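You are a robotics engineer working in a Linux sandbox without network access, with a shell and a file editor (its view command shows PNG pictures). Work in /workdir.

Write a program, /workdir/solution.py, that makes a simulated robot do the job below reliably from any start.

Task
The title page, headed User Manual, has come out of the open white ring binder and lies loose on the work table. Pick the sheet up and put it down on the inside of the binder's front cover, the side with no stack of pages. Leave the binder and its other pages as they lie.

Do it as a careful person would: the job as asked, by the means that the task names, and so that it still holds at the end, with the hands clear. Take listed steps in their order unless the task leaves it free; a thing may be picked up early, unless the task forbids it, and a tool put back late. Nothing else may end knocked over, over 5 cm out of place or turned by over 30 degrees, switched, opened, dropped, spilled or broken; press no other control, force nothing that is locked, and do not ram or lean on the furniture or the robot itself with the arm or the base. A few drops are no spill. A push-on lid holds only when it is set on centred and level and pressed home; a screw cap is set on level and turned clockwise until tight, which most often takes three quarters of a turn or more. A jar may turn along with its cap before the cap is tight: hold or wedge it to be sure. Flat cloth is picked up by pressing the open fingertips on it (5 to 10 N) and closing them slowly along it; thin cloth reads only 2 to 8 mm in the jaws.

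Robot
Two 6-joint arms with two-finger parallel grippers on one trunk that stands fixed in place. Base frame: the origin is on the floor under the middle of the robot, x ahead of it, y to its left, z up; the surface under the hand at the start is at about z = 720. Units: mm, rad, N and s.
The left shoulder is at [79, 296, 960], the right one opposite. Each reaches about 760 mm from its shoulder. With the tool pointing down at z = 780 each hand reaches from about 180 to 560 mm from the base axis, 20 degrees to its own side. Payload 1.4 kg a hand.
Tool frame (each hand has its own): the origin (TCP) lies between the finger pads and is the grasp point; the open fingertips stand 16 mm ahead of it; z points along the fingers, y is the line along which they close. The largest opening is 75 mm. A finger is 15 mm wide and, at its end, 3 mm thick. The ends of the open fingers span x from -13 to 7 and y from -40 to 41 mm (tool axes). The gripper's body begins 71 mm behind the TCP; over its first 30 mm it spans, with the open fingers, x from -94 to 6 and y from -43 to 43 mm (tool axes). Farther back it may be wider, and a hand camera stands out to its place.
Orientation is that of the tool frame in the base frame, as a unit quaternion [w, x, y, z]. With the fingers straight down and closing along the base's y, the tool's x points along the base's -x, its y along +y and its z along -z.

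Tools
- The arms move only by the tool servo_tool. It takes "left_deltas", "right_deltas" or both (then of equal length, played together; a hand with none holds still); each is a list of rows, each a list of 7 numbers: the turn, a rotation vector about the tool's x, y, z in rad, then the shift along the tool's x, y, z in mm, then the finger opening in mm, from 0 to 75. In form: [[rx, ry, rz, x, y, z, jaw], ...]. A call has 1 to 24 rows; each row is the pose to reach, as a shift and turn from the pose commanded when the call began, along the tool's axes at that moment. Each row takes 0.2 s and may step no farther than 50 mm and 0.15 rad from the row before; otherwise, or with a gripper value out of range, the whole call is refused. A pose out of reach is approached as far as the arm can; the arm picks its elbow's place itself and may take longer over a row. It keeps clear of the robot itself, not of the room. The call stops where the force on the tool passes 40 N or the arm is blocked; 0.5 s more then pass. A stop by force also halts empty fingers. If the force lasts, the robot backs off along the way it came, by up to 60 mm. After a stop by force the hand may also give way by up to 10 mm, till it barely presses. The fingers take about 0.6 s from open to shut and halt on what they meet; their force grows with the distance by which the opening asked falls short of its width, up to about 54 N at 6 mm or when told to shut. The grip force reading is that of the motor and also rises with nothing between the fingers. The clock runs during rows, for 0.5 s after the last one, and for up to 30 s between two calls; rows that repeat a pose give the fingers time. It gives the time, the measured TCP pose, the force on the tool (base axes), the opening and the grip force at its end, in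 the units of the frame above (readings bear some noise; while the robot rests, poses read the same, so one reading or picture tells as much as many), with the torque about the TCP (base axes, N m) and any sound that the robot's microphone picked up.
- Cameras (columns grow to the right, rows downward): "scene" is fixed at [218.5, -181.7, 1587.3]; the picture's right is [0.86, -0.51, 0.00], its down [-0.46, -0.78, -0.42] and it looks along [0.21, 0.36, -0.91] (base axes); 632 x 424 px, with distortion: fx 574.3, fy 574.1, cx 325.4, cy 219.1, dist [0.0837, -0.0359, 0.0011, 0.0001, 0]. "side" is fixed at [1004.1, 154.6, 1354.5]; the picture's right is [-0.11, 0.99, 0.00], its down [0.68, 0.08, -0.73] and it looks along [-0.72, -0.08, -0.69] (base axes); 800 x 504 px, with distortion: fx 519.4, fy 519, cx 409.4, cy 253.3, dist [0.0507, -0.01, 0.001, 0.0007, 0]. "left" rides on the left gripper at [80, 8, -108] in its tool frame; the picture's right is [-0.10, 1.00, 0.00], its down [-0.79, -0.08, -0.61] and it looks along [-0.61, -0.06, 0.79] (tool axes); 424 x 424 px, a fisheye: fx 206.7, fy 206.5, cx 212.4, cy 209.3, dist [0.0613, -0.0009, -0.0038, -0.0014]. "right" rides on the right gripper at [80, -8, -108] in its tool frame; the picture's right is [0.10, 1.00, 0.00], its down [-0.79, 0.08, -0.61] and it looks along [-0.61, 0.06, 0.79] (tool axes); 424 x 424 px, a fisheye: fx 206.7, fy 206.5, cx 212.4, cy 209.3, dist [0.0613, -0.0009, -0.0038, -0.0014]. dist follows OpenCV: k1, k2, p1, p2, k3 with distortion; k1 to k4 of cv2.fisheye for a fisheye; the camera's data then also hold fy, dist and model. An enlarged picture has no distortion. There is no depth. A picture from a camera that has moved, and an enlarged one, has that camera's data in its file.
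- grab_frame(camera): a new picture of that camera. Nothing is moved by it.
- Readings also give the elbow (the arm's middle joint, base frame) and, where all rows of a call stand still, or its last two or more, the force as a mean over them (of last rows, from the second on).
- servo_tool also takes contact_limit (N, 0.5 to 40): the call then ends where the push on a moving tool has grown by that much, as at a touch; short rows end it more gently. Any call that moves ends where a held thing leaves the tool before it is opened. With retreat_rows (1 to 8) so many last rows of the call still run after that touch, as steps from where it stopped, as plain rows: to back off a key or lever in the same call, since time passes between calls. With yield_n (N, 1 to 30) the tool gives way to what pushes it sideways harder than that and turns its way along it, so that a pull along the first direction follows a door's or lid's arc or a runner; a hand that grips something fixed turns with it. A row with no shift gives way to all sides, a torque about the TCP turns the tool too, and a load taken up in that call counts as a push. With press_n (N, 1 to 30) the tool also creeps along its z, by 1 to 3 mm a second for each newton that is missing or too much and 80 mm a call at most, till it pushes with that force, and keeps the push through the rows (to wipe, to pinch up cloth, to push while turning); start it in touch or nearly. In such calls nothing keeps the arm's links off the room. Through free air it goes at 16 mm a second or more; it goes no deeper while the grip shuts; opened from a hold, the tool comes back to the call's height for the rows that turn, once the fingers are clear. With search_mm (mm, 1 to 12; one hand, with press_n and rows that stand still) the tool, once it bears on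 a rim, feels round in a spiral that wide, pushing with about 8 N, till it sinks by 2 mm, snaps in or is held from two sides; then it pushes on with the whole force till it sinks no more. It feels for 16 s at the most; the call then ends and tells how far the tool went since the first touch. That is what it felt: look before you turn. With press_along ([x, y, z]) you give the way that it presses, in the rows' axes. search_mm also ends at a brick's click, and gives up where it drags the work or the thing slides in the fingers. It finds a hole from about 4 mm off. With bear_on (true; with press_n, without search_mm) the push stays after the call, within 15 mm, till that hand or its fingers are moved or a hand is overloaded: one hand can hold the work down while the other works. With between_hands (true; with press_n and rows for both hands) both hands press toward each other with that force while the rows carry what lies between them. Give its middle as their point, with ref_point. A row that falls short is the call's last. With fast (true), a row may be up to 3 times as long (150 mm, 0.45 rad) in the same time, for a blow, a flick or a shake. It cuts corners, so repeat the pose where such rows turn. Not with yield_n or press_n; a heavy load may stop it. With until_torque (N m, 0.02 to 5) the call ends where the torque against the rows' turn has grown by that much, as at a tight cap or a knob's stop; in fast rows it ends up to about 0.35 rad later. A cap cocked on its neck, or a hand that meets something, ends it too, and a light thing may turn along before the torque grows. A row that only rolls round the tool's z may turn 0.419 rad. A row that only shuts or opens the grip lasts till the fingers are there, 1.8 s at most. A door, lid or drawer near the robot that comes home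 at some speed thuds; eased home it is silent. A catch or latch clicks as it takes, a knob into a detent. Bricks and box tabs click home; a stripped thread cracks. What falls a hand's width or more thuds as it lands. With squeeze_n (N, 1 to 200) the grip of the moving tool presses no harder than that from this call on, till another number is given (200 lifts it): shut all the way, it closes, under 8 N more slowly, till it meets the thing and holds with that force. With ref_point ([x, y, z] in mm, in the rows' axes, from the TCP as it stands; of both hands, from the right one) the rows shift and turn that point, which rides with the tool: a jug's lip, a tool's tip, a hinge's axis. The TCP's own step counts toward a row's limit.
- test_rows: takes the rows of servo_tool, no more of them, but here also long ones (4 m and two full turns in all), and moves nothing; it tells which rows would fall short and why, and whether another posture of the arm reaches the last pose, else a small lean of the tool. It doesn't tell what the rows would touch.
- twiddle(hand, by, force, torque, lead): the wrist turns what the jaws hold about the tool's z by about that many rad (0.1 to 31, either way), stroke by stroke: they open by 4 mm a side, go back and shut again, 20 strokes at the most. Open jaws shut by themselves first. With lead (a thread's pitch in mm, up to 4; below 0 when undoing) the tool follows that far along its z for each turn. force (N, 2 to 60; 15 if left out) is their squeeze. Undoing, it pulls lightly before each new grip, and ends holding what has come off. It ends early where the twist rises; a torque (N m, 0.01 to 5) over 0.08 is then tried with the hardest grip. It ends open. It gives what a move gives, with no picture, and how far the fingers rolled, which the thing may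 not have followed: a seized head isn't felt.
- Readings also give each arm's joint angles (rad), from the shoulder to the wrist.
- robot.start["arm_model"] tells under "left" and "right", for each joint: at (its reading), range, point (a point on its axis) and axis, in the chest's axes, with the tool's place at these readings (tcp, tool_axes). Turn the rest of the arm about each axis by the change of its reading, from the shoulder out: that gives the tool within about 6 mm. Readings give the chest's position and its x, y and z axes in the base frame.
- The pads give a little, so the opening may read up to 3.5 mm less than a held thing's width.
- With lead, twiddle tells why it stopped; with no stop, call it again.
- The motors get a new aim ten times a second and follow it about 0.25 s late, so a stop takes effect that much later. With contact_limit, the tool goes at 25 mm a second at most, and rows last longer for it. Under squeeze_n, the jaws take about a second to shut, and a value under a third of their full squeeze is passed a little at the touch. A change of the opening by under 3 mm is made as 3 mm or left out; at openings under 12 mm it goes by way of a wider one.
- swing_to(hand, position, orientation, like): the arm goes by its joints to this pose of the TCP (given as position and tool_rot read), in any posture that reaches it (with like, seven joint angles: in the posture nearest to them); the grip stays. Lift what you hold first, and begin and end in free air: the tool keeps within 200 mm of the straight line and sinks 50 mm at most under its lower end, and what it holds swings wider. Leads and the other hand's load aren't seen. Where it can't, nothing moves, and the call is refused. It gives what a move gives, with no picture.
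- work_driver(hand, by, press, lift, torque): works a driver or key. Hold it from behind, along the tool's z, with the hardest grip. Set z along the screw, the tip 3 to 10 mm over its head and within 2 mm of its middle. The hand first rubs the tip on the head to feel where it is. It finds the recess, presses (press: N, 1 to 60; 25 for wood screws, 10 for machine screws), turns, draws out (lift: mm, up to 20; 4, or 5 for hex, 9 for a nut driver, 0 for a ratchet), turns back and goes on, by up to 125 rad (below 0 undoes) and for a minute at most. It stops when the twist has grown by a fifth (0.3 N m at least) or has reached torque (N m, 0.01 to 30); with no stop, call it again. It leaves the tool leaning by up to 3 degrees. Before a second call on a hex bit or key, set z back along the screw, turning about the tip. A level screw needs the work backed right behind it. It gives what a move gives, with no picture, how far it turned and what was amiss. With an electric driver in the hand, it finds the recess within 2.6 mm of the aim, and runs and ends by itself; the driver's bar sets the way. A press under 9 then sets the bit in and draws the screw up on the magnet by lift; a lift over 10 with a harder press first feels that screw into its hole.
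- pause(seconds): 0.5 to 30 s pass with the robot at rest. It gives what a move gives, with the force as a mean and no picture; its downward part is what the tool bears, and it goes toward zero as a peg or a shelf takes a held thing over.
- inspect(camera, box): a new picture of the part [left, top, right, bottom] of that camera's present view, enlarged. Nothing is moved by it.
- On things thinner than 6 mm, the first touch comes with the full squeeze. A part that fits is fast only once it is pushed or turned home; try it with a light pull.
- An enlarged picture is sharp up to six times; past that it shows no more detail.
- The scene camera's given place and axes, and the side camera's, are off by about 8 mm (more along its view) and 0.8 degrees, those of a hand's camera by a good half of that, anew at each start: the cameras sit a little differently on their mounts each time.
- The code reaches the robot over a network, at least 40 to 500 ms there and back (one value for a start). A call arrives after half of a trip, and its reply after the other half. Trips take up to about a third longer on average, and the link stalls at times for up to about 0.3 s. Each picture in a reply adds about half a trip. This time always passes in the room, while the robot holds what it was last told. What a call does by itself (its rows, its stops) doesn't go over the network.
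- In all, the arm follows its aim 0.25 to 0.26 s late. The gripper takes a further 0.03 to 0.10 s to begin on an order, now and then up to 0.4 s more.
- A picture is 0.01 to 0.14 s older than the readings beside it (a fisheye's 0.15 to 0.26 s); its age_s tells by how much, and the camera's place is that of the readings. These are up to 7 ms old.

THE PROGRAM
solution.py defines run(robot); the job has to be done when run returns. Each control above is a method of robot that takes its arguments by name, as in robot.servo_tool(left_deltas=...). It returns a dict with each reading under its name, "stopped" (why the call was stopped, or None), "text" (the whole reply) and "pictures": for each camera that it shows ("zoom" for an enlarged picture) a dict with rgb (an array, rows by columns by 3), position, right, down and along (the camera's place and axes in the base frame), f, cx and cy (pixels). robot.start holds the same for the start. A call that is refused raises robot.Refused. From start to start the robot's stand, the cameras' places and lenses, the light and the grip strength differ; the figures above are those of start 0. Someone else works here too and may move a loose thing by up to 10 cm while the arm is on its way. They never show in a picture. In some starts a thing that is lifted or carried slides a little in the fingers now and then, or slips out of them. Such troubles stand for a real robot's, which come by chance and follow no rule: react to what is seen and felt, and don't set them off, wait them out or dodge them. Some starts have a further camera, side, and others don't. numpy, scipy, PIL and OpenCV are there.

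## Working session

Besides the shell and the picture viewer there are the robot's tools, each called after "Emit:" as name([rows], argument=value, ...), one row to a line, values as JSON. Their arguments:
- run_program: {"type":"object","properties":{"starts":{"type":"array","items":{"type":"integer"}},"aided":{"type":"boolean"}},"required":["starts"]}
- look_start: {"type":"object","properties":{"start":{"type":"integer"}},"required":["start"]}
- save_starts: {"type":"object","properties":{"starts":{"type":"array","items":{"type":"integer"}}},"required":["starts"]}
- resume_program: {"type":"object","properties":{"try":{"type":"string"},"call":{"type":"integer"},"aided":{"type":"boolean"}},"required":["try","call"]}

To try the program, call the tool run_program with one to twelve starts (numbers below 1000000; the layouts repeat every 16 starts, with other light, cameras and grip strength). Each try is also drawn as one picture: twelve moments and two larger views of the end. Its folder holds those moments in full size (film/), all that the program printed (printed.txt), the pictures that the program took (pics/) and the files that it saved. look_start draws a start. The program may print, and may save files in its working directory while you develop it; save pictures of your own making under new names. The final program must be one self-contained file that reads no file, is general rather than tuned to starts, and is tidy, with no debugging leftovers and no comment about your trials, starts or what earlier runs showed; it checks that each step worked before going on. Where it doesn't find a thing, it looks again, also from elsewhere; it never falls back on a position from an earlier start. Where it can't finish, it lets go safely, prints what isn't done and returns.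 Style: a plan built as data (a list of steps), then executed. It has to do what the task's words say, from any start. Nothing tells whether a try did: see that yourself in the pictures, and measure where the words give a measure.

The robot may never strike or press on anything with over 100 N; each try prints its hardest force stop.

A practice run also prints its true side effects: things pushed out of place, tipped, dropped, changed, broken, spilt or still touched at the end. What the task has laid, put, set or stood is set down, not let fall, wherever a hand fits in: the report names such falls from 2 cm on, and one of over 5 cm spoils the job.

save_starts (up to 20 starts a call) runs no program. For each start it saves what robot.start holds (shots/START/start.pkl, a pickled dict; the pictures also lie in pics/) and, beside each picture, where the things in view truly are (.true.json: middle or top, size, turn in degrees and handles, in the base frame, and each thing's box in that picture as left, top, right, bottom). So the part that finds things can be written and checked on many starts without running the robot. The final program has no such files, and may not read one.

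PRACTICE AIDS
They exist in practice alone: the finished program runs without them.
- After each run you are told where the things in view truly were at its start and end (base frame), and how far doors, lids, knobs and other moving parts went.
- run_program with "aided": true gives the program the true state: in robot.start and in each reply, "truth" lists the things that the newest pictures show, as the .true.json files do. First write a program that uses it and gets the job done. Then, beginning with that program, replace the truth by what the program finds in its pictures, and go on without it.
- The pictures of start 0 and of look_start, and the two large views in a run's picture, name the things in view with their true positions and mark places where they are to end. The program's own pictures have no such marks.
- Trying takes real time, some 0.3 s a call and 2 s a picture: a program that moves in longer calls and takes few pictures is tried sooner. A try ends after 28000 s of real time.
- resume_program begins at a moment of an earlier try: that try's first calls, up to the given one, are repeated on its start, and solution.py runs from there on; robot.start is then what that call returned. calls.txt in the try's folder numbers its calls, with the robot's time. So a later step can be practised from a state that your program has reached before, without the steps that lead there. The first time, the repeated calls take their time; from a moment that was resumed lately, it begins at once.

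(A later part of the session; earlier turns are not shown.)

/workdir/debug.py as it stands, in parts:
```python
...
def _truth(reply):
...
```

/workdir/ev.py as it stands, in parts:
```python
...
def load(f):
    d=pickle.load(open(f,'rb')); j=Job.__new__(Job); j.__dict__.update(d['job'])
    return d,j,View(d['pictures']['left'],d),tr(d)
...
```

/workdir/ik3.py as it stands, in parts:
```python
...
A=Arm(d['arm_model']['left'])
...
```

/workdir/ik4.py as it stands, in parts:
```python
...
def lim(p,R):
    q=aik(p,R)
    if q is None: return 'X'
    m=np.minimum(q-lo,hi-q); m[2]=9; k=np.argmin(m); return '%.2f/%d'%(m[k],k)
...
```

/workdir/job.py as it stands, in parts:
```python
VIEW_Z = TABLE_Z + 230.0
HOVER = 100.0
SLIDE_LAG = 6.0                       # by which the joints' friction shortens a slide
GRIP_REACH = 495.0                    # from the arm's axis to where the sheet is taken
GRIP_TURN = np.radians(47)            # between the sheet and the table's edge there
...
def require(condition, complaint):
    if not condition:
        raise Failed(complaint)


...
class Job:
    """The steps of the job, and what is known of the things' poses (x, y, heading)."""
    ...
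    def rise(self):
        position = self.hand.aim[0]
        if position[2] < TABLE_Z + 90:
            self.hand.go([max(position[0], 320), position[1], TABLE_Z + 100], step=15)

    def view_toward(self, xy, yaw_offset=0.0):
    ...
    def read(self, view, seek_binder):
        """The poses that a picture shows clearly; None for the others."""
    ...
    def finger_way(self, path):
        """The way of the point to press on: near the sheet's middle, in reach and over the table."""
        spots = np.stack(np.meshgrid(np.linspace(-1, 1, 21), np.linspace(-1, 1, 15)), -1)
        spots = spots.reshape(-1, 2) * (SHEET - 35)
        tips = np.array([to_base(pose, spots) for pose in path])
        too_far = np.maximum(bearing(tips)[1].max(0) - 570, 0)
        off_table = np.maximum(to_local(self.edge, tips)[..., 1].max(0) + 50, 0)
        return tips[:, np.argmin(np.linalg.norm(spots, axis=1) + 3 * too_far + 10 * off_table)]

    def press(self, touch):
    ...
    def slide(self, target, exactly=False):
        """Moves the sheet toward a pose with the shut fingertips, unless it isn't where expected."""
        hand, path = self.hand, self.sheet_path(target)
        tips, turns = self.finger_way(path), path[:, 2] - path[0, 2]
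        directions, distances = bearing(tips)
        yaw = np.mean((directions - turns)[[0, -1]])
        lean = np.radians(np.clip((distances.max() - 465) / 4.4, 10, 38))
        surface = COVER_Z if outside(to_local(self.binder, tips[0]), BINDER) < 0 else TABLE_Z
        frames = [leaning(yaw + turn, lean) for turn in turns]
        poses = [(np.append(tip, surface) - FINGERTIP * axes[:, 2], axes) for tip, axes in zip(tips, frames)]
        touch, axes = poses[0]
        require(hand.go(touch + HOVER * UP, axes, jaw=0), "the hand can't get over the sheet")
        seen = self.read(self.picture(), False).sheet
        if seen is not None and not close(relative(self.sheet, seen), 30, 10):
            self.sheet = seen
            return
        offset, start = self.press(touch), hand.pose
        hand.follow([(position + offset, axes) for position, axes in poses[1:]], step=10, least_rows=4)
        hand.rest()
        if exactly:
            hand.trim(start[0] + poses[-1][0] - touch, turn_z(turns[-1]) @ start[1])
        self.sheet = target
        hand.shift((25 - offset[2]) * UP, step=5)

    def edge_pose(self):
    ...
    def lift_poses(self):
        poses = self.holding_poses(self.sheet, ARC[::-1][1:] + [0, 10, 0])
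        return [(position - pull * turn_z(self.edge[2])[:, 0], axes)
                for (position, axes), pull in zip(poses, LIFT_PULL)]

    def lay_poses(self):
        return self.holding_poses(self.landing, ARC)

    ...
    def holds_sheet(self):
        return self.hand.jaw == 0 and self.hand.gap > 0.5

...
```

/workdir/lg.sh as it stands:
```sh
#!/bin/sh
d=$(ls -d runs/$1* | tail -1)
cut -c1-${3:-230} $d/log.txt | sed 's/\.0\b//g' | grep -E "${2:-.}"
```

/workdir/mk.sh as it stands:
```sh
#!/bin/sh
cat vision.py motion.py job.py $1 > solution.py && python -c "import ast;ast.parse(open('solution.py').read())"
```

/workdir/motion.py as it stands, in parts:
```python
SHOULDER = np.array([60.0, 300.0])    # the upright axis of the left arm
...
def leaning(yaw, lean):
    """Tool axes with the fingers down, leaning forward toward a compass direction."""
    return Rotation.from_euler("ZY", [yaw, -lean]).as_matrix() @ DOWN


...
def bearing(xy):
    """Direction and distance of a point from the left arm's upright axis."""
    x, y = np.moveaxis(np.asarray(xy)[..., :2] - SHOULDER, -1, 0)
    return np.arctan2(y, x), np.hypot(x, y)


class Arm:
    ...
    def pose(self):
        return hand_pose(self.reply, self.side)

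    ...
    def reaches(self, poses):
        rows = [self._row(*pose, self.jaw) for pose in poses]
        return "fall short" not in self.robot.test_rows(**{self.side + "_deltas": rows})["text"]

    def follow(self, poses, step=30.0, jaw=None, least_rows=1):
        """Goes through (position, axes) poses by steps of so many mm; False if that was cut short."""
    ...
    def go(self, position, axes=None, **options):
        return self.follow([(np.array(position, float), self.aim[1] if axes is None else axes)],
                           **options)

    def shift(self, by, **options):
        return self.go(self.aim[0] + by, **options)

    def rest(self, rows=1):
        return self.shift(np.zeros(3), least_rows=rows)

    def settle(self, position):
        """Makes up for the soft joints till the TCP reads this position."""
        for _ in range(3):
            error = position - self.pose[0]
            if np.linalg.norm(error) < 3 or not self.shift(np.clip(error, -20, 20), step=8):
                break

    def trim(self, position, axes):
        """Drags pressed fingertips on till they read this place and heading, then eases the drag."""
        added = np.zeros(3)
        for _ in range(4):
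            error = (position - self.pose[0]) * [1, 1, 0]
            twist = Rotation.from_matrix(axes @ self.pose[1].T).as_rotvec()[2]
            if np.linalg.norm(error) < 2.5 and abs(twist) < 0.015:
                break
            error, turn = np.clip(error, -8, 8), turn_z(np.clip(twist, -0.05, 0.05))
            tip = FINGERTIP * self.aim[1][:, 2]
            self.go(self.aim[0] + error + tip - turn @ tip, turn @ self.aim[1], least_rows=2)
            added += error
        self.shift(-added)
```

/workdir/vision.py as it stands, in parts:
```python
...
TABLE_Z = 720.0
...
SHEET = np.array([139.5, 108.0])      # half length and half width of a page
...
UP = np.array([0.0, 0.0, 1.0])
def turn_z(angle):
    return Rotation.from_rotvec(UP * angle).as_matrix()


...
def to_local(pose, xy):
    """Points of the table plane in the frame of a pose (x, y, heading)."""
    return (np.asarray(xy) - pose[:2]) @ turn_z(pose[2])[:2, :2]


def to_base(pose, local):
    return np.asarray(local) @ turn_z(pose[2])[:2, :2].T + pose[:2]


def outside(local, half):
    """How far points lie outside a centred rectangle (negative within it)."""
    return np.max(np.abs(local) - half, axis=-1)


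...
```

```bash
cd /workdir && ./lg.sh 015_start5 . 330 | sed -n '/take/,$p' | cut -c1-330; echo; ./lg.sh 015_start9 'take|settle|lift|carry|lay|let_go|CUT' 330
```

```text
  take t=74.7 aim=[436, 581, 834] off=[2, 0, 4] F=[1, 2, 0] gap=75.1 S=(544 474 43.2) z=[720, 720, 720, 678] top=722 open=1   
  take t=76.5 aim=[436, 581, 724] off=[0, -1, 2] F=[-3, -5, 4] gap=75.1 S=(544 474 43.2) z=[720, 720, 720, 678] top=722 open=1   
  take t=78.2 aim=[488, 554, 724] off=[2, 3, 8] F=[0, 1, 1] gap=75.1 S=(544 474 43.2) z=[720, 720, 720, 678] top=722 open=1   
  settle t=79.2 aim=[486, 551, 716] off=[1, 3, 7] F=[-3, -0, 1] gap=75.1 S=(544 474 43.2) z=[720, 720, 720, 678] top=722 open=1   
  take t=81.4 aim=[486, 551, 742] off=[-1, -1, -6] F=[2, 3, -4] gap=1.4 S=(548 472 44.5) z=[731, 720, 720, 737] top=740 open=1   
  take t=82.4 aim=[486, 551, 742] off=[-1, -1, -6] F=[1, 2, -2] gap=1.4 S=(548 472 44.5) z=[731, 720, 720, 737] top=740 open=1   
  lift t=86.6 aim=[450, 442, 975] off=[2, -0, -5] F=[0, 0, -2] gap=1.4 S=(445 440 36.9) z=[967, 751, 760, 974] top=974 open=0.1   
  carry t=90.4 aim=[334, 89, 965] off=[1, -0, 4] F=[1, 0, 1] gap=1.4 S=(326 86 1.3) z=[963, 748, 760, 973] top=973 open=0.14   
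  lay t=95.6 aim=[319, 244, 742] off=[1, 0, -1] F=[-1, -2, 4] gap=1.4 S=(326 141 7.7) z=[736, 723, 721, 742] top=746 open=1   
  settle t=96.4 aim=[320, 243, 747] off=[-2, -1, -4] F=[-0, -2, -2] gap=1.4 S=(323 140 7.6) z=[739, 723, 722, 742] top=747 open=1   
  settle t=97.2 aim=[323, 244, 750] off=[-1, 0, -5] F=[-0, -1, -4] gap=1.4 S=(327 142 7.2) z=[739, 723, 721, 748] top=751 open=1   
  let_go t=98.8 aim=[323, 244, 750] off=[-1, -0, -3] F=[0, -0, -3] gap=16 S=(327 143 7.3) z=[737, 723, 721, 742] top=745 open=1   
  let_go t=100.8 aim=[323, 304, 758] off=[2, -1, 3] F=[-2, -3, 1] gap=16 S=(326 144 7.6) z=[723, 723, 721, 721] top=724 open=1   
  let_go t=102.2 aim=[332, 320, 836] off=[-0, -3, -2] F=[-0, -0, -2] gap=16 S=(326 144 7.6) z=[723, 723, 721, 721] top=724 open=1   
  view_toward t=105.2 aim=[304, 125, 950] off=[-1, 1, 1] F=[-4, 5, -2] gap=0 S=(326 144 7.6) z=[723, 723, 721, 721] top=724 open=1   
  view_toward t=106 aim=[304, 125, 950] off=[-1, 0, 1] F=[-3, 2, -2] gap=0 S=(326 144 7.6) z=[723, 723, 721, 721] top=724 open=1   
LOOK 10 look_at_cover B=(297 -9 4.6) S=(325 144 6.6) rel=(40 150 2.1) E=None [[0.69, 0.98], [0.93, 0.99]] err [-2.4, 0.7] -6 | dB (-3 -3 -1) dS (-1 0 -1) truerel (41 146 2)
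  slide t=109.5 aim=[323, 145, 839] off=[2, -2, 5] F=[-3, -0, 2] gap=0 S=(326 144 7.6) z=[723, 723, 721, 721] top=724 open=1   
LOOK 11 slide B=(298 -10 5.1) S=(324 145 7.6) rel=(40 152 2.5) E=None [[0.75, 0.97], [0.75, 0.97]] err [-2.2, 1.4] -2.7 | dB (-2 -4 -0.5) dS (-2 2 -0) truerel (41 146 2)
  press t=112.8 aim=[321, 147, 764] off=[2, -2, 4] F=[0, -1, 2] gap=0 S=(326 144 7.6) z=[723, 723, 721, 721] top=724 open=1   
  press t=114.6 aim=[321, 147, 729] off=[3, -2, 11] F=[-2, 2, 9] gap=0 S=(326 144 7.6) z=[723, 723, 721, 721] top=724 open=1   
  slide t=116.8 aim=[283, 130, 729] off=[26, -3, 11] F=[4, 0, 8] gap=0 S=(315 128 6.2) z=[723, 723, 723, 722] top=724 open=1   
  slide t=117.6 aim=[283, 130, 729] off=[26, -3, 11] F=[3, 1, 8] gap=0 S=(315 128 6.2) z=[723, 723, 723, 722] top=724 open=1   
  trim t=118.6 aim=[275, 131, 729] off=[29, -8, 12] F=[5, 2, 8] gap=0 S=(309 124 5.8) z=[723, 723, 723, 722] top=724 open=1   
  trim t=119.5 aim=[267, 136, 729] off=[32, -12, 12] F=[3, -0, 6] gap=0 S=(306 123 5.5) z=[723, 723, 723, 723] top=724 open=1   
  trim t=120.5 aim=[296, 123, 741] off=[0, 0, 0] F=[3, -0, 6] gap=0 S=(303 122 5.4) z=[723, 723, 723, 723] top=724 open=1 CUT q=[0.665, 0.449, 0, 2.375, 0.026, 1.623, 0.042]  ["left hand out of reach, approached as far as the arm can: row 2 (row 2: the arm would meet the robot's body; short by 5 mm and 
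  trim t=121.3 aim=[296, 123, 741] off=[0, 0, 0] F=[4, -0, 6] gap=0 S=(303 122 5.4) z=[723, 723, 723, 723] top=724 open=1 CUT q=[0.665, 0.449, 0, 2.375, 0.026, 1.623, 0.042]  ["left hand out of reach, approached as far as the arm can: row 1 (row 1: the arm would meet the robot's body; short by 4 mm and 
  trim t=122.3 aim=[328, 109, 741] off=[-29, 14, -0] F=[-4, 2, 15] gap=0 S=(302 122 5.3) z=[723, 723, 723, 723] top=724 open=1   
  slide t=124.3 aim=[328, 109, 775] off=[-33, 15, -21] F=[-0, 0, -2] gap=0 S=(298 124 5.3) z=[723, 723, 723, 723] top=724 open=1   
  rise t=125.5 aim=[328, 109, 820] off=[-27, 13, -21] F=[-1, -0, -2] gap=0 S=(298 124 5.3) z=[723, 723, 723, 723] top=724 open=1   
  view_toward t=126.9 aim=[304, 122, 950] off=[-10, 8, -12] F=[-4, 2, -1] gap=0 S=(298 124 5.3) z=[723, 723, 723, 723] top=724 open=1   
  view_toward t=127.6 aim=[304, 122, 950] off=[-10, 8, -12] F=[-4, 3, -2] gap=0 S=(298 124 5.3) z=[723, 723, 723, 723] top=724 open=1   
LOOK 12 look_at_cover B=(299 -6 4.6) S=(298 126 4) rel=(10 131 -0.5) E=None [[0.68, 0.97], [0.83, 0.99]] err [-2.2, -0] -8.3 | dB (-1 0 -1) dS (0 2 -1.3) truerel (11 129 -0.3)
  slide t=130.7 aim=[296, 127, 839] off=[-21, 11, -13] F=[2, -1, 0] gap=0 S=(298 124 5.3) z=[723, 723, 723, 723] top=724 open=1   
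LOOK 13 slide B=(298 -7 4.7) S=(298 124 4.1) rel=(10 131 -0.6) E=None [[0.59, 0.97], [0.77, 0.97]] err [-1.9, 0.7] -6.4 | dB (-2 -1 -0.9) dS (-0 0 -1.2) truerel (11 129 -0.3)
  press t=133.9 aim=[317, 116, 764] off=[-29, 14, -11] F=[-2, 2, 2] gap=0 S=(298 124 5.3) z=[723, 723, 723, 723] top=724 open=1   
  press t=135.3 aim=[325, 114, 745] off=[-37, 16, -5] F=[-3, 3, 10] gap=0 S=(299 122 5.4) z=[723, 723, 723, 723] top=724 open=1   
  slide t=136.7 aim=[315, 118, 745] off=[-28, 12, -5] F=[2, 0, 7] gap=0 S=(299 122 5.3) z=[723, 723, 723, 723] top=724 open=1   
  slide t=137.4 aim=[315, 118, 745] off=[-28, 12, -5] F=[3, -1, 8] gap=0 S=(299 122 5.3) z=[723, 723, 723, 723] top=724 open=1   
  trim t=138.4 aim=[307, 122, 745] off=[-21, 8, -5] F=[4, -1, 6] gap=0 S=(299 122 5.3) z=[723, 723, 723, 723] top=724 open=1   
  trim t=139.4 aim=[299, 126, 745] off=[-15, 4, -4] F=[6, -1, 5] gap=0 S=(298 122 5.3) z=[723, 723, 723, 723] top=724 open=1   
  trim t=140.4 aim=[293, 129, 745] off=[-14, 4, -4] F=[5, -1, 4] gap=0 S=(293 125 4.4) z=[723, 723, 723, 723] top=724 open=1   
  trim t=141.2 aim=[315, 118, 745] off=[-33, 15, -5] F=[-3, 2, 8] gap=0 S=(293 125 4.4) z=[723, 723, 723, 723] top=724 open=1   
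  slide t=142.6 aim=[315, 118, 764] off=[-34, 16, -18] F=[0, -1, -3] gap=0 S=(293 125 4.4) z=[723, 723, 723, 723] top=724 open=1   
  rise t=144 aim=[320, 118, 820] off=[-28, 13, -20] F=[-1, 0, -2] gap=0 S=(293 125 4.4) z=[723, 723, 723, 723] top=724 open=1   
  view_toward t=145.3 aim=[306, 124, 950] off=[-10, 6, -17] F=[-0, 0, -1] gap=0 S=(293 125 4.4) z=[723, 723, 723, 723] top=724 open=1   
  view_toward t=146.2 aim=[306, 124, 950] off=[-10, 6, -17] F=[-0, 0, -1] gap=0 S=(293 125 4.4) z=[723, 723, 723, 723] top=724 open=1   
LOOK 14 look_at_cover B=(299 -5 4.5) S=(294 129 3) rel=(5 134 -1.5) E=None [[0.67, 0.97], [0.8, 0.99]] err [-2, -0.1] -8.1 | dB (-1 1 -1.1) dS (1 3 -1.5) truerel (6 131 -1.2)
  withdraw t=150.1 aim=[330, 330, 970] off=[-5, 4, -9] F=[-5, -1, -2] gap=0 S=(293 125 4.4) z=[723, 723, 723, 723] top=724 open=1   

  take t=81.1 aim=[429, 577, 834] off=[2, 0, 4] F=[1, 5, 0] gap=75 S=(542 470 45.1) z=[720, 720, 720, 683] top=722 open=1   
  take t=83 aim=[429, 577, 724] off=[-1, 1, 2] F=[-2, -8, 5] gap=75 S=(542 470 45.1) z=[720, 720, 720, 683] top=722 open=1   
  take t=84.9 aim=[484, 555, 724] off=[-0, 2, 6] F=[-3, -4, 3] gap=75 S=(542 470 45.1) z=[720, 720, 720, 683] top=722 open=1   
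  settle t=85.8 aim=[484, 553, 718] off=[0, 3, 6] F=[-1, -2, 3] gap=75 S=(542 470 45.1) z=[720, 720, 720, 683] top=722 open=1   
  take t=88.2 aim=[484, 553, 744] off=[-2, -1, -6] F=[2, 3, -5] gap=1.6 S=(540 470 44.1) z=[730, 720, 720, 732] top=738 open=1   
  take t=89.3 aim=[484, 553, 744] off=[-2, -1, -6] F=[1, 2, -2] gap=1.6 S=(540 470 44.2) z=[730, 720, 720, 732] top=738 open=1   
  lift t=93.7 aim=[456, 445, 975] off=[1, 0, -6] F=[6, 4, 1] gap=1.4 S=(429 438 40.7) z=[991, 781, 756, 970] top=991 open=0.2   
  carry t=97.7 aim=[340, 85, 965] off=[1, -1, 5] F=[1, 0, 2] gap=1.4 S=(322 96 7.3) z=[990, 779, 762, 977] top=990 open=0.14   
  lay t=103 aim=[316, 238, 741] off=[-1, -0, -1] F=[-0, -4, 4] gap=1.4 S=(314 145 4.5) z=[741, 723, 723, 737] top=746 open=1   
  settle t=103.9 aim=[318, 238, 747] off=[-3, -0, -5] F=[0, 0, -4] gap=1.4 S=(313 145 4.7) z=[748, 723, 723, 734] top=748 open=1   
  settle t=104.8 aim=[321, 238, 751] off=[-3, 0, -5] F=[-0, -2, -4] gap=1.4 S=(316 146 4.9) z=[751, 723, 723, 738] top=752 open=1   
  let_go t=106.3 aim=[321, 238, 751] off=[-2, -0, -4] F=[1, 2, -4] gap=15.9 S=(317 147 4.2) z=[735, 723, 723, 742] top=746 open=1   
  let_go t=108.4 aim=[317, 298, 759] off=[2, -0, 2] F=[-1, -2, 2] gap=15.9 S=(316 148 4.7) z=[723, 723, 723, 724] top=730 open=1   
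  let_go t=109.9 aim=[325, 315, 836] off=[-1, -3, -2] F=[1, 0, -4] gap=15.9 S=(316 148 4.7) z=[723, 723, 723, 724] top=730 open=1   
  trim t=129.5 aim=[293, 113, 742] off=[0, 0, 0] F=[5, 0, 8] gap=0 S=(300 125 5.5) z=[724, 723, 723, 723] top=730 open=1 CUT q=[0.71, 0.471, 0, 2.321, 0.093, 1.656, 0.089]  ["left hand out of reach, approached as far as the arm can: row 2 (row 2: the arm would meet the robot's body; short by 3 mm and 0.
```

```bash
cd /workdir && ls runs/015_start9/ runs/015_start9/film | head -50 | tr '\n' ' ' && python - <<'E'
import pickle,glob
from PIL import Image
f=sorted(glob.glob('runs/015_start9/v*.pkl'))[-1]
r=pickle.load(open(f,'rb'))
im=Image.fromarray(r['pictures']['left']['rgb']).resize((848,848),Image.LANCZOS)
g=sorted(glob.glob('runs/015_start9/film/*'))
print(g)
b=Image.open(g[-1]); print(b.size)
o=Image.new('RGB',(848+b.size[0],848)); o.paste(im,(0,0)); o.paste(b,(848,0)); o.save('m.png')
E
```

```text
runs/015_start9/: calls.txt film film.png log.txt pics printed.txt solution.py v01.pkl v02.pkl v03.pkl v04.pkl v05.pkl v06.pkl v07.pkl v08.pkl v09.pkl v10.pkl v11.pkl v12.pkl  runs/015_start9/film: 00_0s.png 01_12s.png 02_24s.png 03_38s.png 04_51s.png 05_62s.png 06_73s.png 07_88s.png 08_103s.png 09_117s.png 10_133s.png 11_140s.png ['runs/015_start9/film/00_0s.png', 'runs/015_start9/film/01_12s.png', 'runs/015_start9/film/02_24s.png', 'runs/015_start9/film/03_38s.png', 'runs/015_start9/film/04_51s.png', 'runs/015_start9/film/05_62s.png', 'runs/015_start9/film/06_73s.png', 'runs/015_start9/film/07_88s.png', 'runs/015_start9/film/08_103s.png', 'runs/015_start9/film/09_117s.png', 'runs/015_start9/film/10_133s.png', 'runs/015_start9/film/11_140s.png']
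(640, 400)
```

View /workdir/m.png

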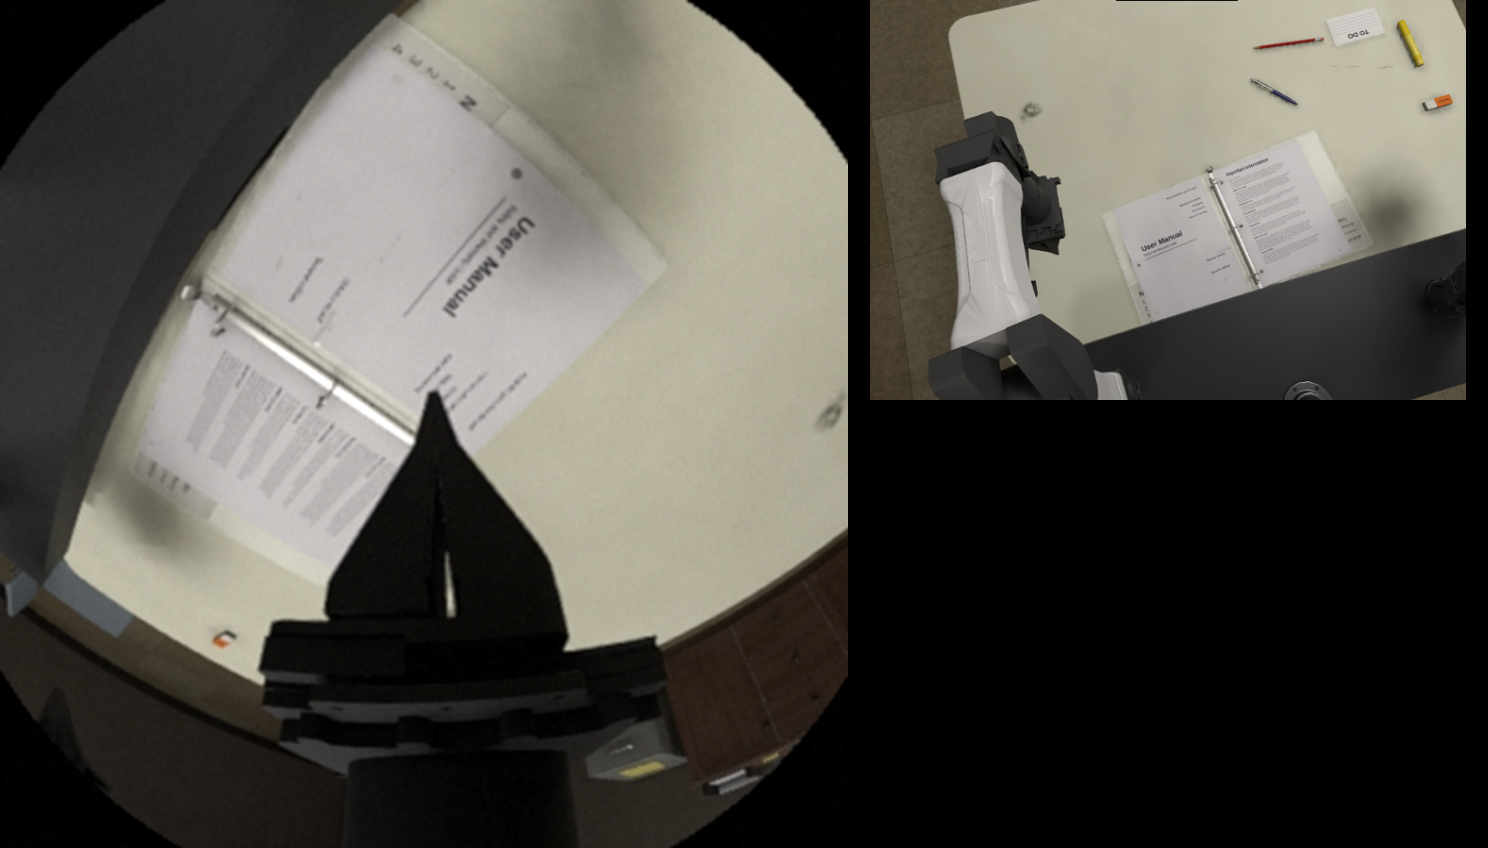

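```bash
cd /workdir && cat ik4.py | head -60; ls *.py
```

```text
from ik3 import *
src=open('vision.py').read()+open('motion.py').read()
exec(src)
ARC=np.array([[58,245,52],[78,205,50],[102,175,47],[136,140,42],[170,98,35],[192,55,28],[200,26,23]],float)
def arc(sheet,rows,slant,e=15):
    return [(np.append(to_base(sheet,[e,d-108]),720+h),edgewise(sheet[2],np.radians(t),np.radians(slant))) for d,h,t in rows]
def lim(p,R):
    q=aik(p,R)
    if q is None: return 'X'
    m=np.minimum(q-lo,hi-q); m[2]=9; k=np.argmin(m); return '%.2f/%d'%(m[k],k)
print(A.rng.round(2).tolist())
for ring in ([350,-56],[300,-7],[350,43],[400,-6]):
  for hd,gx in ((42,495),(35,495),(49,495),(42,475),(42,515)):
    ye=ring[1]+535; h=np.radians(hd)
    G=np.array([gx,ye+38,h]); sh=np.append(to_base(G,[-15,-108]),h)
    for sl in (-18,):
        (p,R),=arc(sh,[[202,4,22]],sl); back=turn_z(h)@[-20,55,0]
        print(ring,hd,gx,sl,'in',lim(p+back+110*UP,R),lim(p+back,R),lim(p,R),'lift',[lim(*x) for x in arc(sh,ARC[-2::-1]+[0,12,0],sl)])
  for sl in (-8,-13,-18,-24):
    b=np.array([*ring,np.radians(5.6)]); g=np.append(to_base(b,[0,148]),b[2])
    print('   lay',sl,[lim(*x) for x in arc(g,[*ARC,[262,40,23]],sl)])
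col.py
col2.py
debug.py
e1.py
ev.py
exp.py
ik1.py
ik2.py
ik3.py
ik4.py
ik5.py
job.py
job_old.py
lib.py
mont.py
mot.py
motion.py
sm.py
solution.py
summ.py
vision.py
vt.py
```

```bash
cd /workdir && cat > ik6.py <<'E'
exec(open('ik4.py').read().split("print(A.rng")[0])
print(A.rng.round(2).tolist())
for lean in (10,20,30,38,42,46,50):
    R=leaning(-0.25,np.radians(lean))
    out=[]
    for h in (-30,0,100):
        rs=[r for r in range(300,760,5) if (lambda s: s!='X' and float(s.split('/')[0])>=0)(lim(np.append(SHOULDER+r*turn_z(-0.25)[:2,0],720+h)-16*R[:,2],R))]
        out.append((h,min(rs),max(rs),lim(np.append(SHOULDER+max(rs)*turn_z(-0.25)[:2,0],720+h)-16*R[:,2],R)) if rs else None)
    print(lean,out,'cam height',round((R@[80,8,-124])[2]))
E
python ik6.py | tail -8; grep -h "slide t" runs/015_start{7,11}/log.txt | head -3 | cut -c1-150; ./lg.sh 015_start7 . 180 | head -32
```

```text
[[-2.58, 3.02], [-1.54, 2.06], [0.0, 0.0], [0.03, 3.05], [-1.54, 1.54], [0.03, 3.11], [-2.06, 2.06]]
10 [(-30, 300, 535, '0.18/3'), (0, 300, 535, '0.17/3'), (100, 300, 520, '0.21/3')] cam height 108
20 [(-30, 300, 580, '0.18/3'), (0, 300, 580, '0.18/3'), (100, 300, 565, '0.25/3')] cam height 89
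30 [(-30, 300, 625, '0.09/3'), (0, 300, 625, '0.13/3'), (100, 300, 615, '0.10/3')] cam height 67
38 [(-30, 300, 655, '0.20/3'), (0, 300, 655, '0.25/3'), (100, 300, 650, '0.15/3')] cam height 48
42 [(-30, 300, 670, '0.19/3'), (0, 300, 670, '0.26/3'), (100, 300, 665, '0.23/3')] cam height 39
46 [(-30, 300, 685, '0.14/3'), (0, 300, 685, '0.24/3'), (100, 300, 685, '0.06/3')] cam height 29
50 [(-30, 300, 695, '0.25/3'), (0, 300, 700, '0.19/3'), (100, 300, 700, '0.12/3')] cam height 18
  slide t=21.0 aim=[630.0, 232.0, 834.0] off=[-3.0, -2.0, 5.0] F=[-10.0, -0.0, -0.0] gap=0.0 S=(752 160 6.0) z=[720, 720, 720, 720] top=721 open=1.0  
  slide t=37.6 aim=[453.0, 406.0, 705.0] off=[41.0, 4.0, 26.0] F=[5.0, -0.0, 4.0] gap=0.0 S=(631 375 21.6) z=[720, 720, 720, 720] top=721 open=1.0   
  slide t=38.6 aim=[453.0, 406.0, 705.0] off=[41.0, 4.0, 26.0] F=[4.0, -1.0, 3.0] gap=0.0 S=(631 375 21.6) z=[720, 720, 720, 720] top=721 open=1.0   
  park_right_hand t=2.5 aim=[250, -420, 980] off=[-3, 1, 1] F=[-5, 2, -4] gap=74.9 S=(752 160 6) z=[720, 720, 720, 720] top=721 open=1   
  park_right_hand t=3.5 aim=[326, 290, 1003] off=[0, 0, 0] F=[-1, -0, -1] gap=74.9 S=(752 160 6) z=[720, 720, 720, 720] top=721 open=1   
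  view_toward t=5.4 aim=[409, 85, 950] off=[0, 1, 2] F=[-10, 7, -4] gap=0 S=(752 160 6) z=[720, 720, 720, 720] top=721 open=1   
  view_toward t=6.4 aim=[409, 85, 950] off=[1, 0, 2] F=[-5, 4, -2] gap=0 S=(752 160 6) z=[720, 720, 720, 720] top=721 open=1   
LOOK 1 survey B=(402 -2 6.2) S=(748 172 6.5) rel=(364 135 0.2) E=None [[0.76, 0.99], [1, 1]] err [-1.3, -2.4] -10.1 | dB (2 5 0.6) dS (-3 12 0.5) truerel (366 132 0.4)
  view_toward t=11.9 aim=[450, 328, 950] off=[2, 1, 4] F=[-5, -0, -1] gap=0 S=(752 160 6) z=[720, 720, 720, 720] top=721 open=1   
  view_toward t=12.9 aim=[450, 328, 950] off=[1, 1, 4] F=[-5, -1, -1] gap=0 S=(752 160 6) z=[720, 720, 720, 720] top=721 open=1   
LOOK 2 survey B=(400 -3 6.2) S=(748 168 6.5) rel=(364 132 0.3) E=(605 536 -0.5) [[0.49, 1], [0.64, 1]] err [0.1, -2.5] -5.4 | dB (0 4 0.6) dS (-4 8 0.5) truerel (366 132 0.4)
  view_toward t=16.7 aim=[531, 209, 950] off=[-2, 2, 3] F=[0, -0, -0] gap=0 S=(752 160 6) z=[720, 720, 720, 720] top=721 open=1   
  view_toward t=17.7 aim=[531, 209, 950] off=[-2, 1, 3] F=[-4, 1, -1] gap=0 S=(752 160 6) z=[720, 720, 720, 720] top=721 open=1   
LOOK 3 look_at_sheet B=(401 -1 6) S=(749 169 6.3) rel=(363 133 0.3) E=(888 534 -0.3) [[0.49, 0.99], [0.87, 1]] err [-0.1, -2.4] -2.1 | dB (1 6 0.4) dS (-3 9 0.4) truerel (366 1
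  slide t=21 aim=[630, 232, 834] off=[-3, -2, 5] F=[-10, -0, -0] gap=0 S=(752 160 6) z=[720, 720, 720, 720] top=721 open=1   
LOOK 4 slide B=(403 -4 6.2) S=(750 170 6.7) rel=(363 136 0.6) E=(957 538 -0.6) [[0.22, 1], [0.86, 1]] err [0.1, -2.1] 0.6 | dB (3 3 0.6) dS (-2 10 0.8) truerel (366 132 0.4)
  press t=24.6 aim=[633, 234, 759] off=[2, -3, 10] F=[-2, 0, 1] gap=0 S=(752 160 6) z=[720, 720, 720, 720] top=721 open=1   
  press t=26.7 aim=[628, 236, 720] off=[6, -4, 14] F=[1, -1, 1] gap=0 S=(752 160 5.8) z=[720, 720, 720, 720] top=721 open=1   
  press t=27.7 aim=[628, 236, 715] off=[8, -4, 19] F=[-2, -0, 4] gap=0 S=(754 158 5.4) z=[720, 720, 720, 720] top=721 open=1   
  press t=28.7 aim=[628, 236, 710] off=[11, -4, 24] F=[-3, -0, 5] gap=0 S=(757 157 4.8) z=[720, 720, 720, 720] top=721 open=1   
  press t=29.6 aim=[628, 236, 705] off=[15, -5, 28] F=[-8, 0, 7] gap=0 S=(760 155 3.9) z=[720, 720, 720, 720] top=721 open=1   
  slide t=37.6 aim=[453, 406, 705] off=[41, 4, 26] F=[5, -0, 4] gap=0 S=(631 375 21.6) z=[720, 720, 720, 720] top=721 open=1   
  slide t=38.6 aim=[453, 406, 705] off=[41, 4, 26] F=[4, -1, 3] gap=0 S=(631 375 21.6) z=[720, 720, 720, 720] top=721 open=1   
  slide t=41.6 aim=[453, 406, 759] off=[-1, -3, -5] F=[-1, 0, -2] gap=0 S=(600 402 35.2) z=[720, 720, 720, 718] top=721 open=1   
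  rise t=43.4 aim=[453, 406, 820] off=[-3, -2, -6] F=[-0, -0, -3] gap=0 S=(600 402 35.2) z=[720, 720, 720, 718] top=721 open=1   
  view_toward t=45.2 aim=[476, 404, 950] off=[-0, 2, 4] F=[2, 0, 1] gap=0 S=(600 402 35.2) z=[720, 720, 720, 718] top=721 open=1   
  view_toward t=46.2 aim=[476, 404, 950] off=[-0, 1, 4] F=[-4, -0, 0] gap=0 S=(600 402 35.2) z=[720, 720, 720, 718] top=721 open=1   
LOOK 5 look_at_sheet B=(401 -4 6) S=(596 405 35.9) rel=(236 387 29.9) E=(633 532 -0.7) [[0.43, 1], [0.83, 1]] err [0.4, -2.4] -4.7 | dB  dS (-5 3 0.7) truerel 
  slide t=49.7 aim=[597, 396, 835] off=[-2, 0, 6] F=[-1, -0, 0] gap=0 S=(600 402 35.2) z=[720, 720, 720, 718] top=721 open=1   
LOOK 6 slide B=(411 -11 8.2) S=(597 404 35.7) rel=(242 384 27.5) E=(707 529 -0.5) [[0.03, 0.98], [0.72, 0.99]] err [0.4, -2.1] -1.4 | dB  dS (-4 1 0.5) truerel 
  press t=53.4 aim=[598, 395, 760] off=[2, 1, 10] F=[0, 1, 2] gap=0 S=(600 402 35.2) z=[720, 720, 720, 718] top=721 open=1   
  press t=55.6 aim=[594, 395, 720] off=[7, 2, 15] F=[-5, -0, 4] gap=0 S=(604 403 35.4) z=[720, 720, 720, 718] top=721 open=1   
  press t=56.5 aim=[594, 395, 715] off=[9, 2, 20] F=[-2, -1, 3] gap=0 S=(606 403 35.5) z=[720, 720, 720, 718] top=721 open=1   
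  press t=57.5 aim=[594, 395, 710] off=[11, 3, 25] F=[-6, -1, 6] gap=0 S=(608 404 35.6) z=[720, 720, 720, 718] top=721 open=1   
  press t=58.5 aim=[594, 395, 705] off=[14, 3, 29] F=[-4, 1, 6] gap=0 S=(612 404 34.8) z=[720, 720, 720, 718] top=721 open=1   
```

```bash
cd /workdir && python - <<'E'
s=open('job.py').read()
def rep(a,b):
    global s
    assert s.count(a)==1,(s.count(a),a)
    s=s.replace(a,b)
rep('''        spots = np.stack(np.meshgrid(np.linspace(-1, 1, 21), np.linspace(-1, 1, 15)), -1)
        spots = spots.reshape(-1, 2) * (SHEET - 35)
        tips = np.array([to_base(pose, spots) for pose in path])
        too_far = np.maximum(bearing(tips)[1].max(0) - 570, 0)
        off_table = np.maximum(to_local(self.edge, tips)[..., 1].max(0) + 50, 0)
        return tips[:, np.argmin(np.linalg.norm(spots, axis=1) + 3 * too_far + 10 * off_table)]
''','''        spots = np.stack(np.meshgrid(np.linspace(-1, 1, 41), np.linspace(-1, 1, 31)), -1)
        spots = spots.reshape(-1, 2) * (SHEET - 14)
        tips = np.array([to_base(pose, spots) for pose in path])
        farthest = bearing(tips)[1].max(0)
        excesses = [(1, np.linalg.norm(spots, axis=1)),
                    (6, outside(spots, SHEET - 35)),
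                    (3, farthest - 570), (20, farthest - 640),
                    (5, CLEAR_OF_TRUNK - tips[..., 0].min(0)),
                    (10, to_local(self.edge, tips)[..., 1].max(0) + 50)]
        return tips[:, np.argmin(sum(weight * np.maximum(excess, 0) for weight, excess in excesses))]
''')
rep('''HOVER = 100.0
''','''HOVER = 100.0
CLEAR_OF_TRUNK = 335.0                # the least x at which the hand is free to work
''')
rep('''        position = self.hand.aim[0]
        if position[2] < TABLE_Z + 90:
            self.hand.go([max(position[0], 320), position[1], TABLE_Z + 100], step=15)
''','''        x, y, z = self.hand.aim[0]
        if z < TABLE_Z + 0.9 * HOVER:
            self.hand.go([max(x, CLEAR_OF_TRUNK), y, TABLE_Z + HOVER], step=15)
        self.hand.check_aim()
''')
rep('4.4, 10, 38))','4.4, 10, 41))')
rep('''        hand.follow([(position + offset, axes) for position, axes in poses[1:]], step=10, least_rows=4)
        hand.rest()
        if exactly:
            hand.trim(start[0] + poses[-1][0] - touch, turn_z(turns[-1]) @ start[1])
        self.sheet = target
        hand.shift((25 - offset[2]) * UP, step=5)
''','''        arrived = hand.follow([(position + offset, axes) for position, axes in poses[1:]],
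                              step=10, least_rows=4)
        hand.rest()
        if exactly and arrived:
            hand.trim(start[0] + poses[-1][0] - touch, turn_z(turns[-1]) @ start[1])
        self.sheet = target
        hand.shift((25 - offset[2]) * UP, step=5)
''')
open('job.py','w').write(s)

s=open('motion.py').read()
rep('''            self.go(self.aim[0] + error + tip - turn @ tip, turn @ self.aim[1], least_rows=2)
            added += error
''','''            pose = self.aim[0] + error + tip - turn @ tip, turn @ self.aim[1]
            if not (self.reaches([pose]) and self.go(*pose, least_rows=2)):
                break
            added += error
''')
rep('''    def settle(self''','''    def check_aim(self):
        """In free air: a cut move may have left the arm with another aim than the one kept here."""
        if np.linalg.norm(self.aim[0] - self.pose[0]) > 20:
            self.aim = self.pose

    def settle(self''')
open('motion.py','w').write(s)
E
grep -n "test_rows" -r runs/015_start5/calls.txt | head -3 | cut -c1-200
cat > drop.py <<'E'

# ---- experiment: let the sheet go once, at a point chosen by the start
_which = [None]
_carry, _lift = Job.carry, Job.lift
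def _drop(self):
    self.hand.shift(np.zeros(3), jaw=20, least_rows=3); self.hand.rest(5); self.hand.shift(np.zeros(3), jaw=0, least_rows=4)
def _init(self):
    if _which[0] is None:
        t = _truth(self.robot.start); c = t["sheet"][:2]
        _which[0] = int(np.argmin([np.linalg.norm(c - p) for p in ([701,110],[651,160],[701,210],[751,160])]))
def lift2(self):
    _init(self)
    if _which[0] == 0:
        _which[0] = -1; self.hand.follow(self.lift_poses()[:4], step=20); _drop(self); require(self.holds_sheet(), "dropped")
    _lift(self)
    if _which[0] == 1:
        _which[0] = -1; _drop(self); require(self.holds_sheet(), "dropped")
def carry2(self):
    if _which[0] == 2:
        _which[0] = -1
        p, R = self.lay_poses()[0]; p0, R0 = self.hand.aim
        self.hand.go((p + p0) / 2, R0 @ Rotation.from_rotvec(Rotation.from_matrix(R0.T @ R).as_rotvec() / 2).as_matrix()); _drop(self); require(self.holds_sheet(), "dropped")
    _carry(self)
    if _which[0] == 3:
        _which[0] = -1; _drop(self); require(self.holds_sheet(), "dropped")
PLAN = [s._replace(action={_lift: lift2, _carry: carry2}.get(s.action, s.action)) for s in PLAN]
E
./mk.sh "debug.py drop.py"
```

```text
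45:45 71.0 s test_rows
46:46 71.1 s test_rows
47:47 71.2 s test_rows
```

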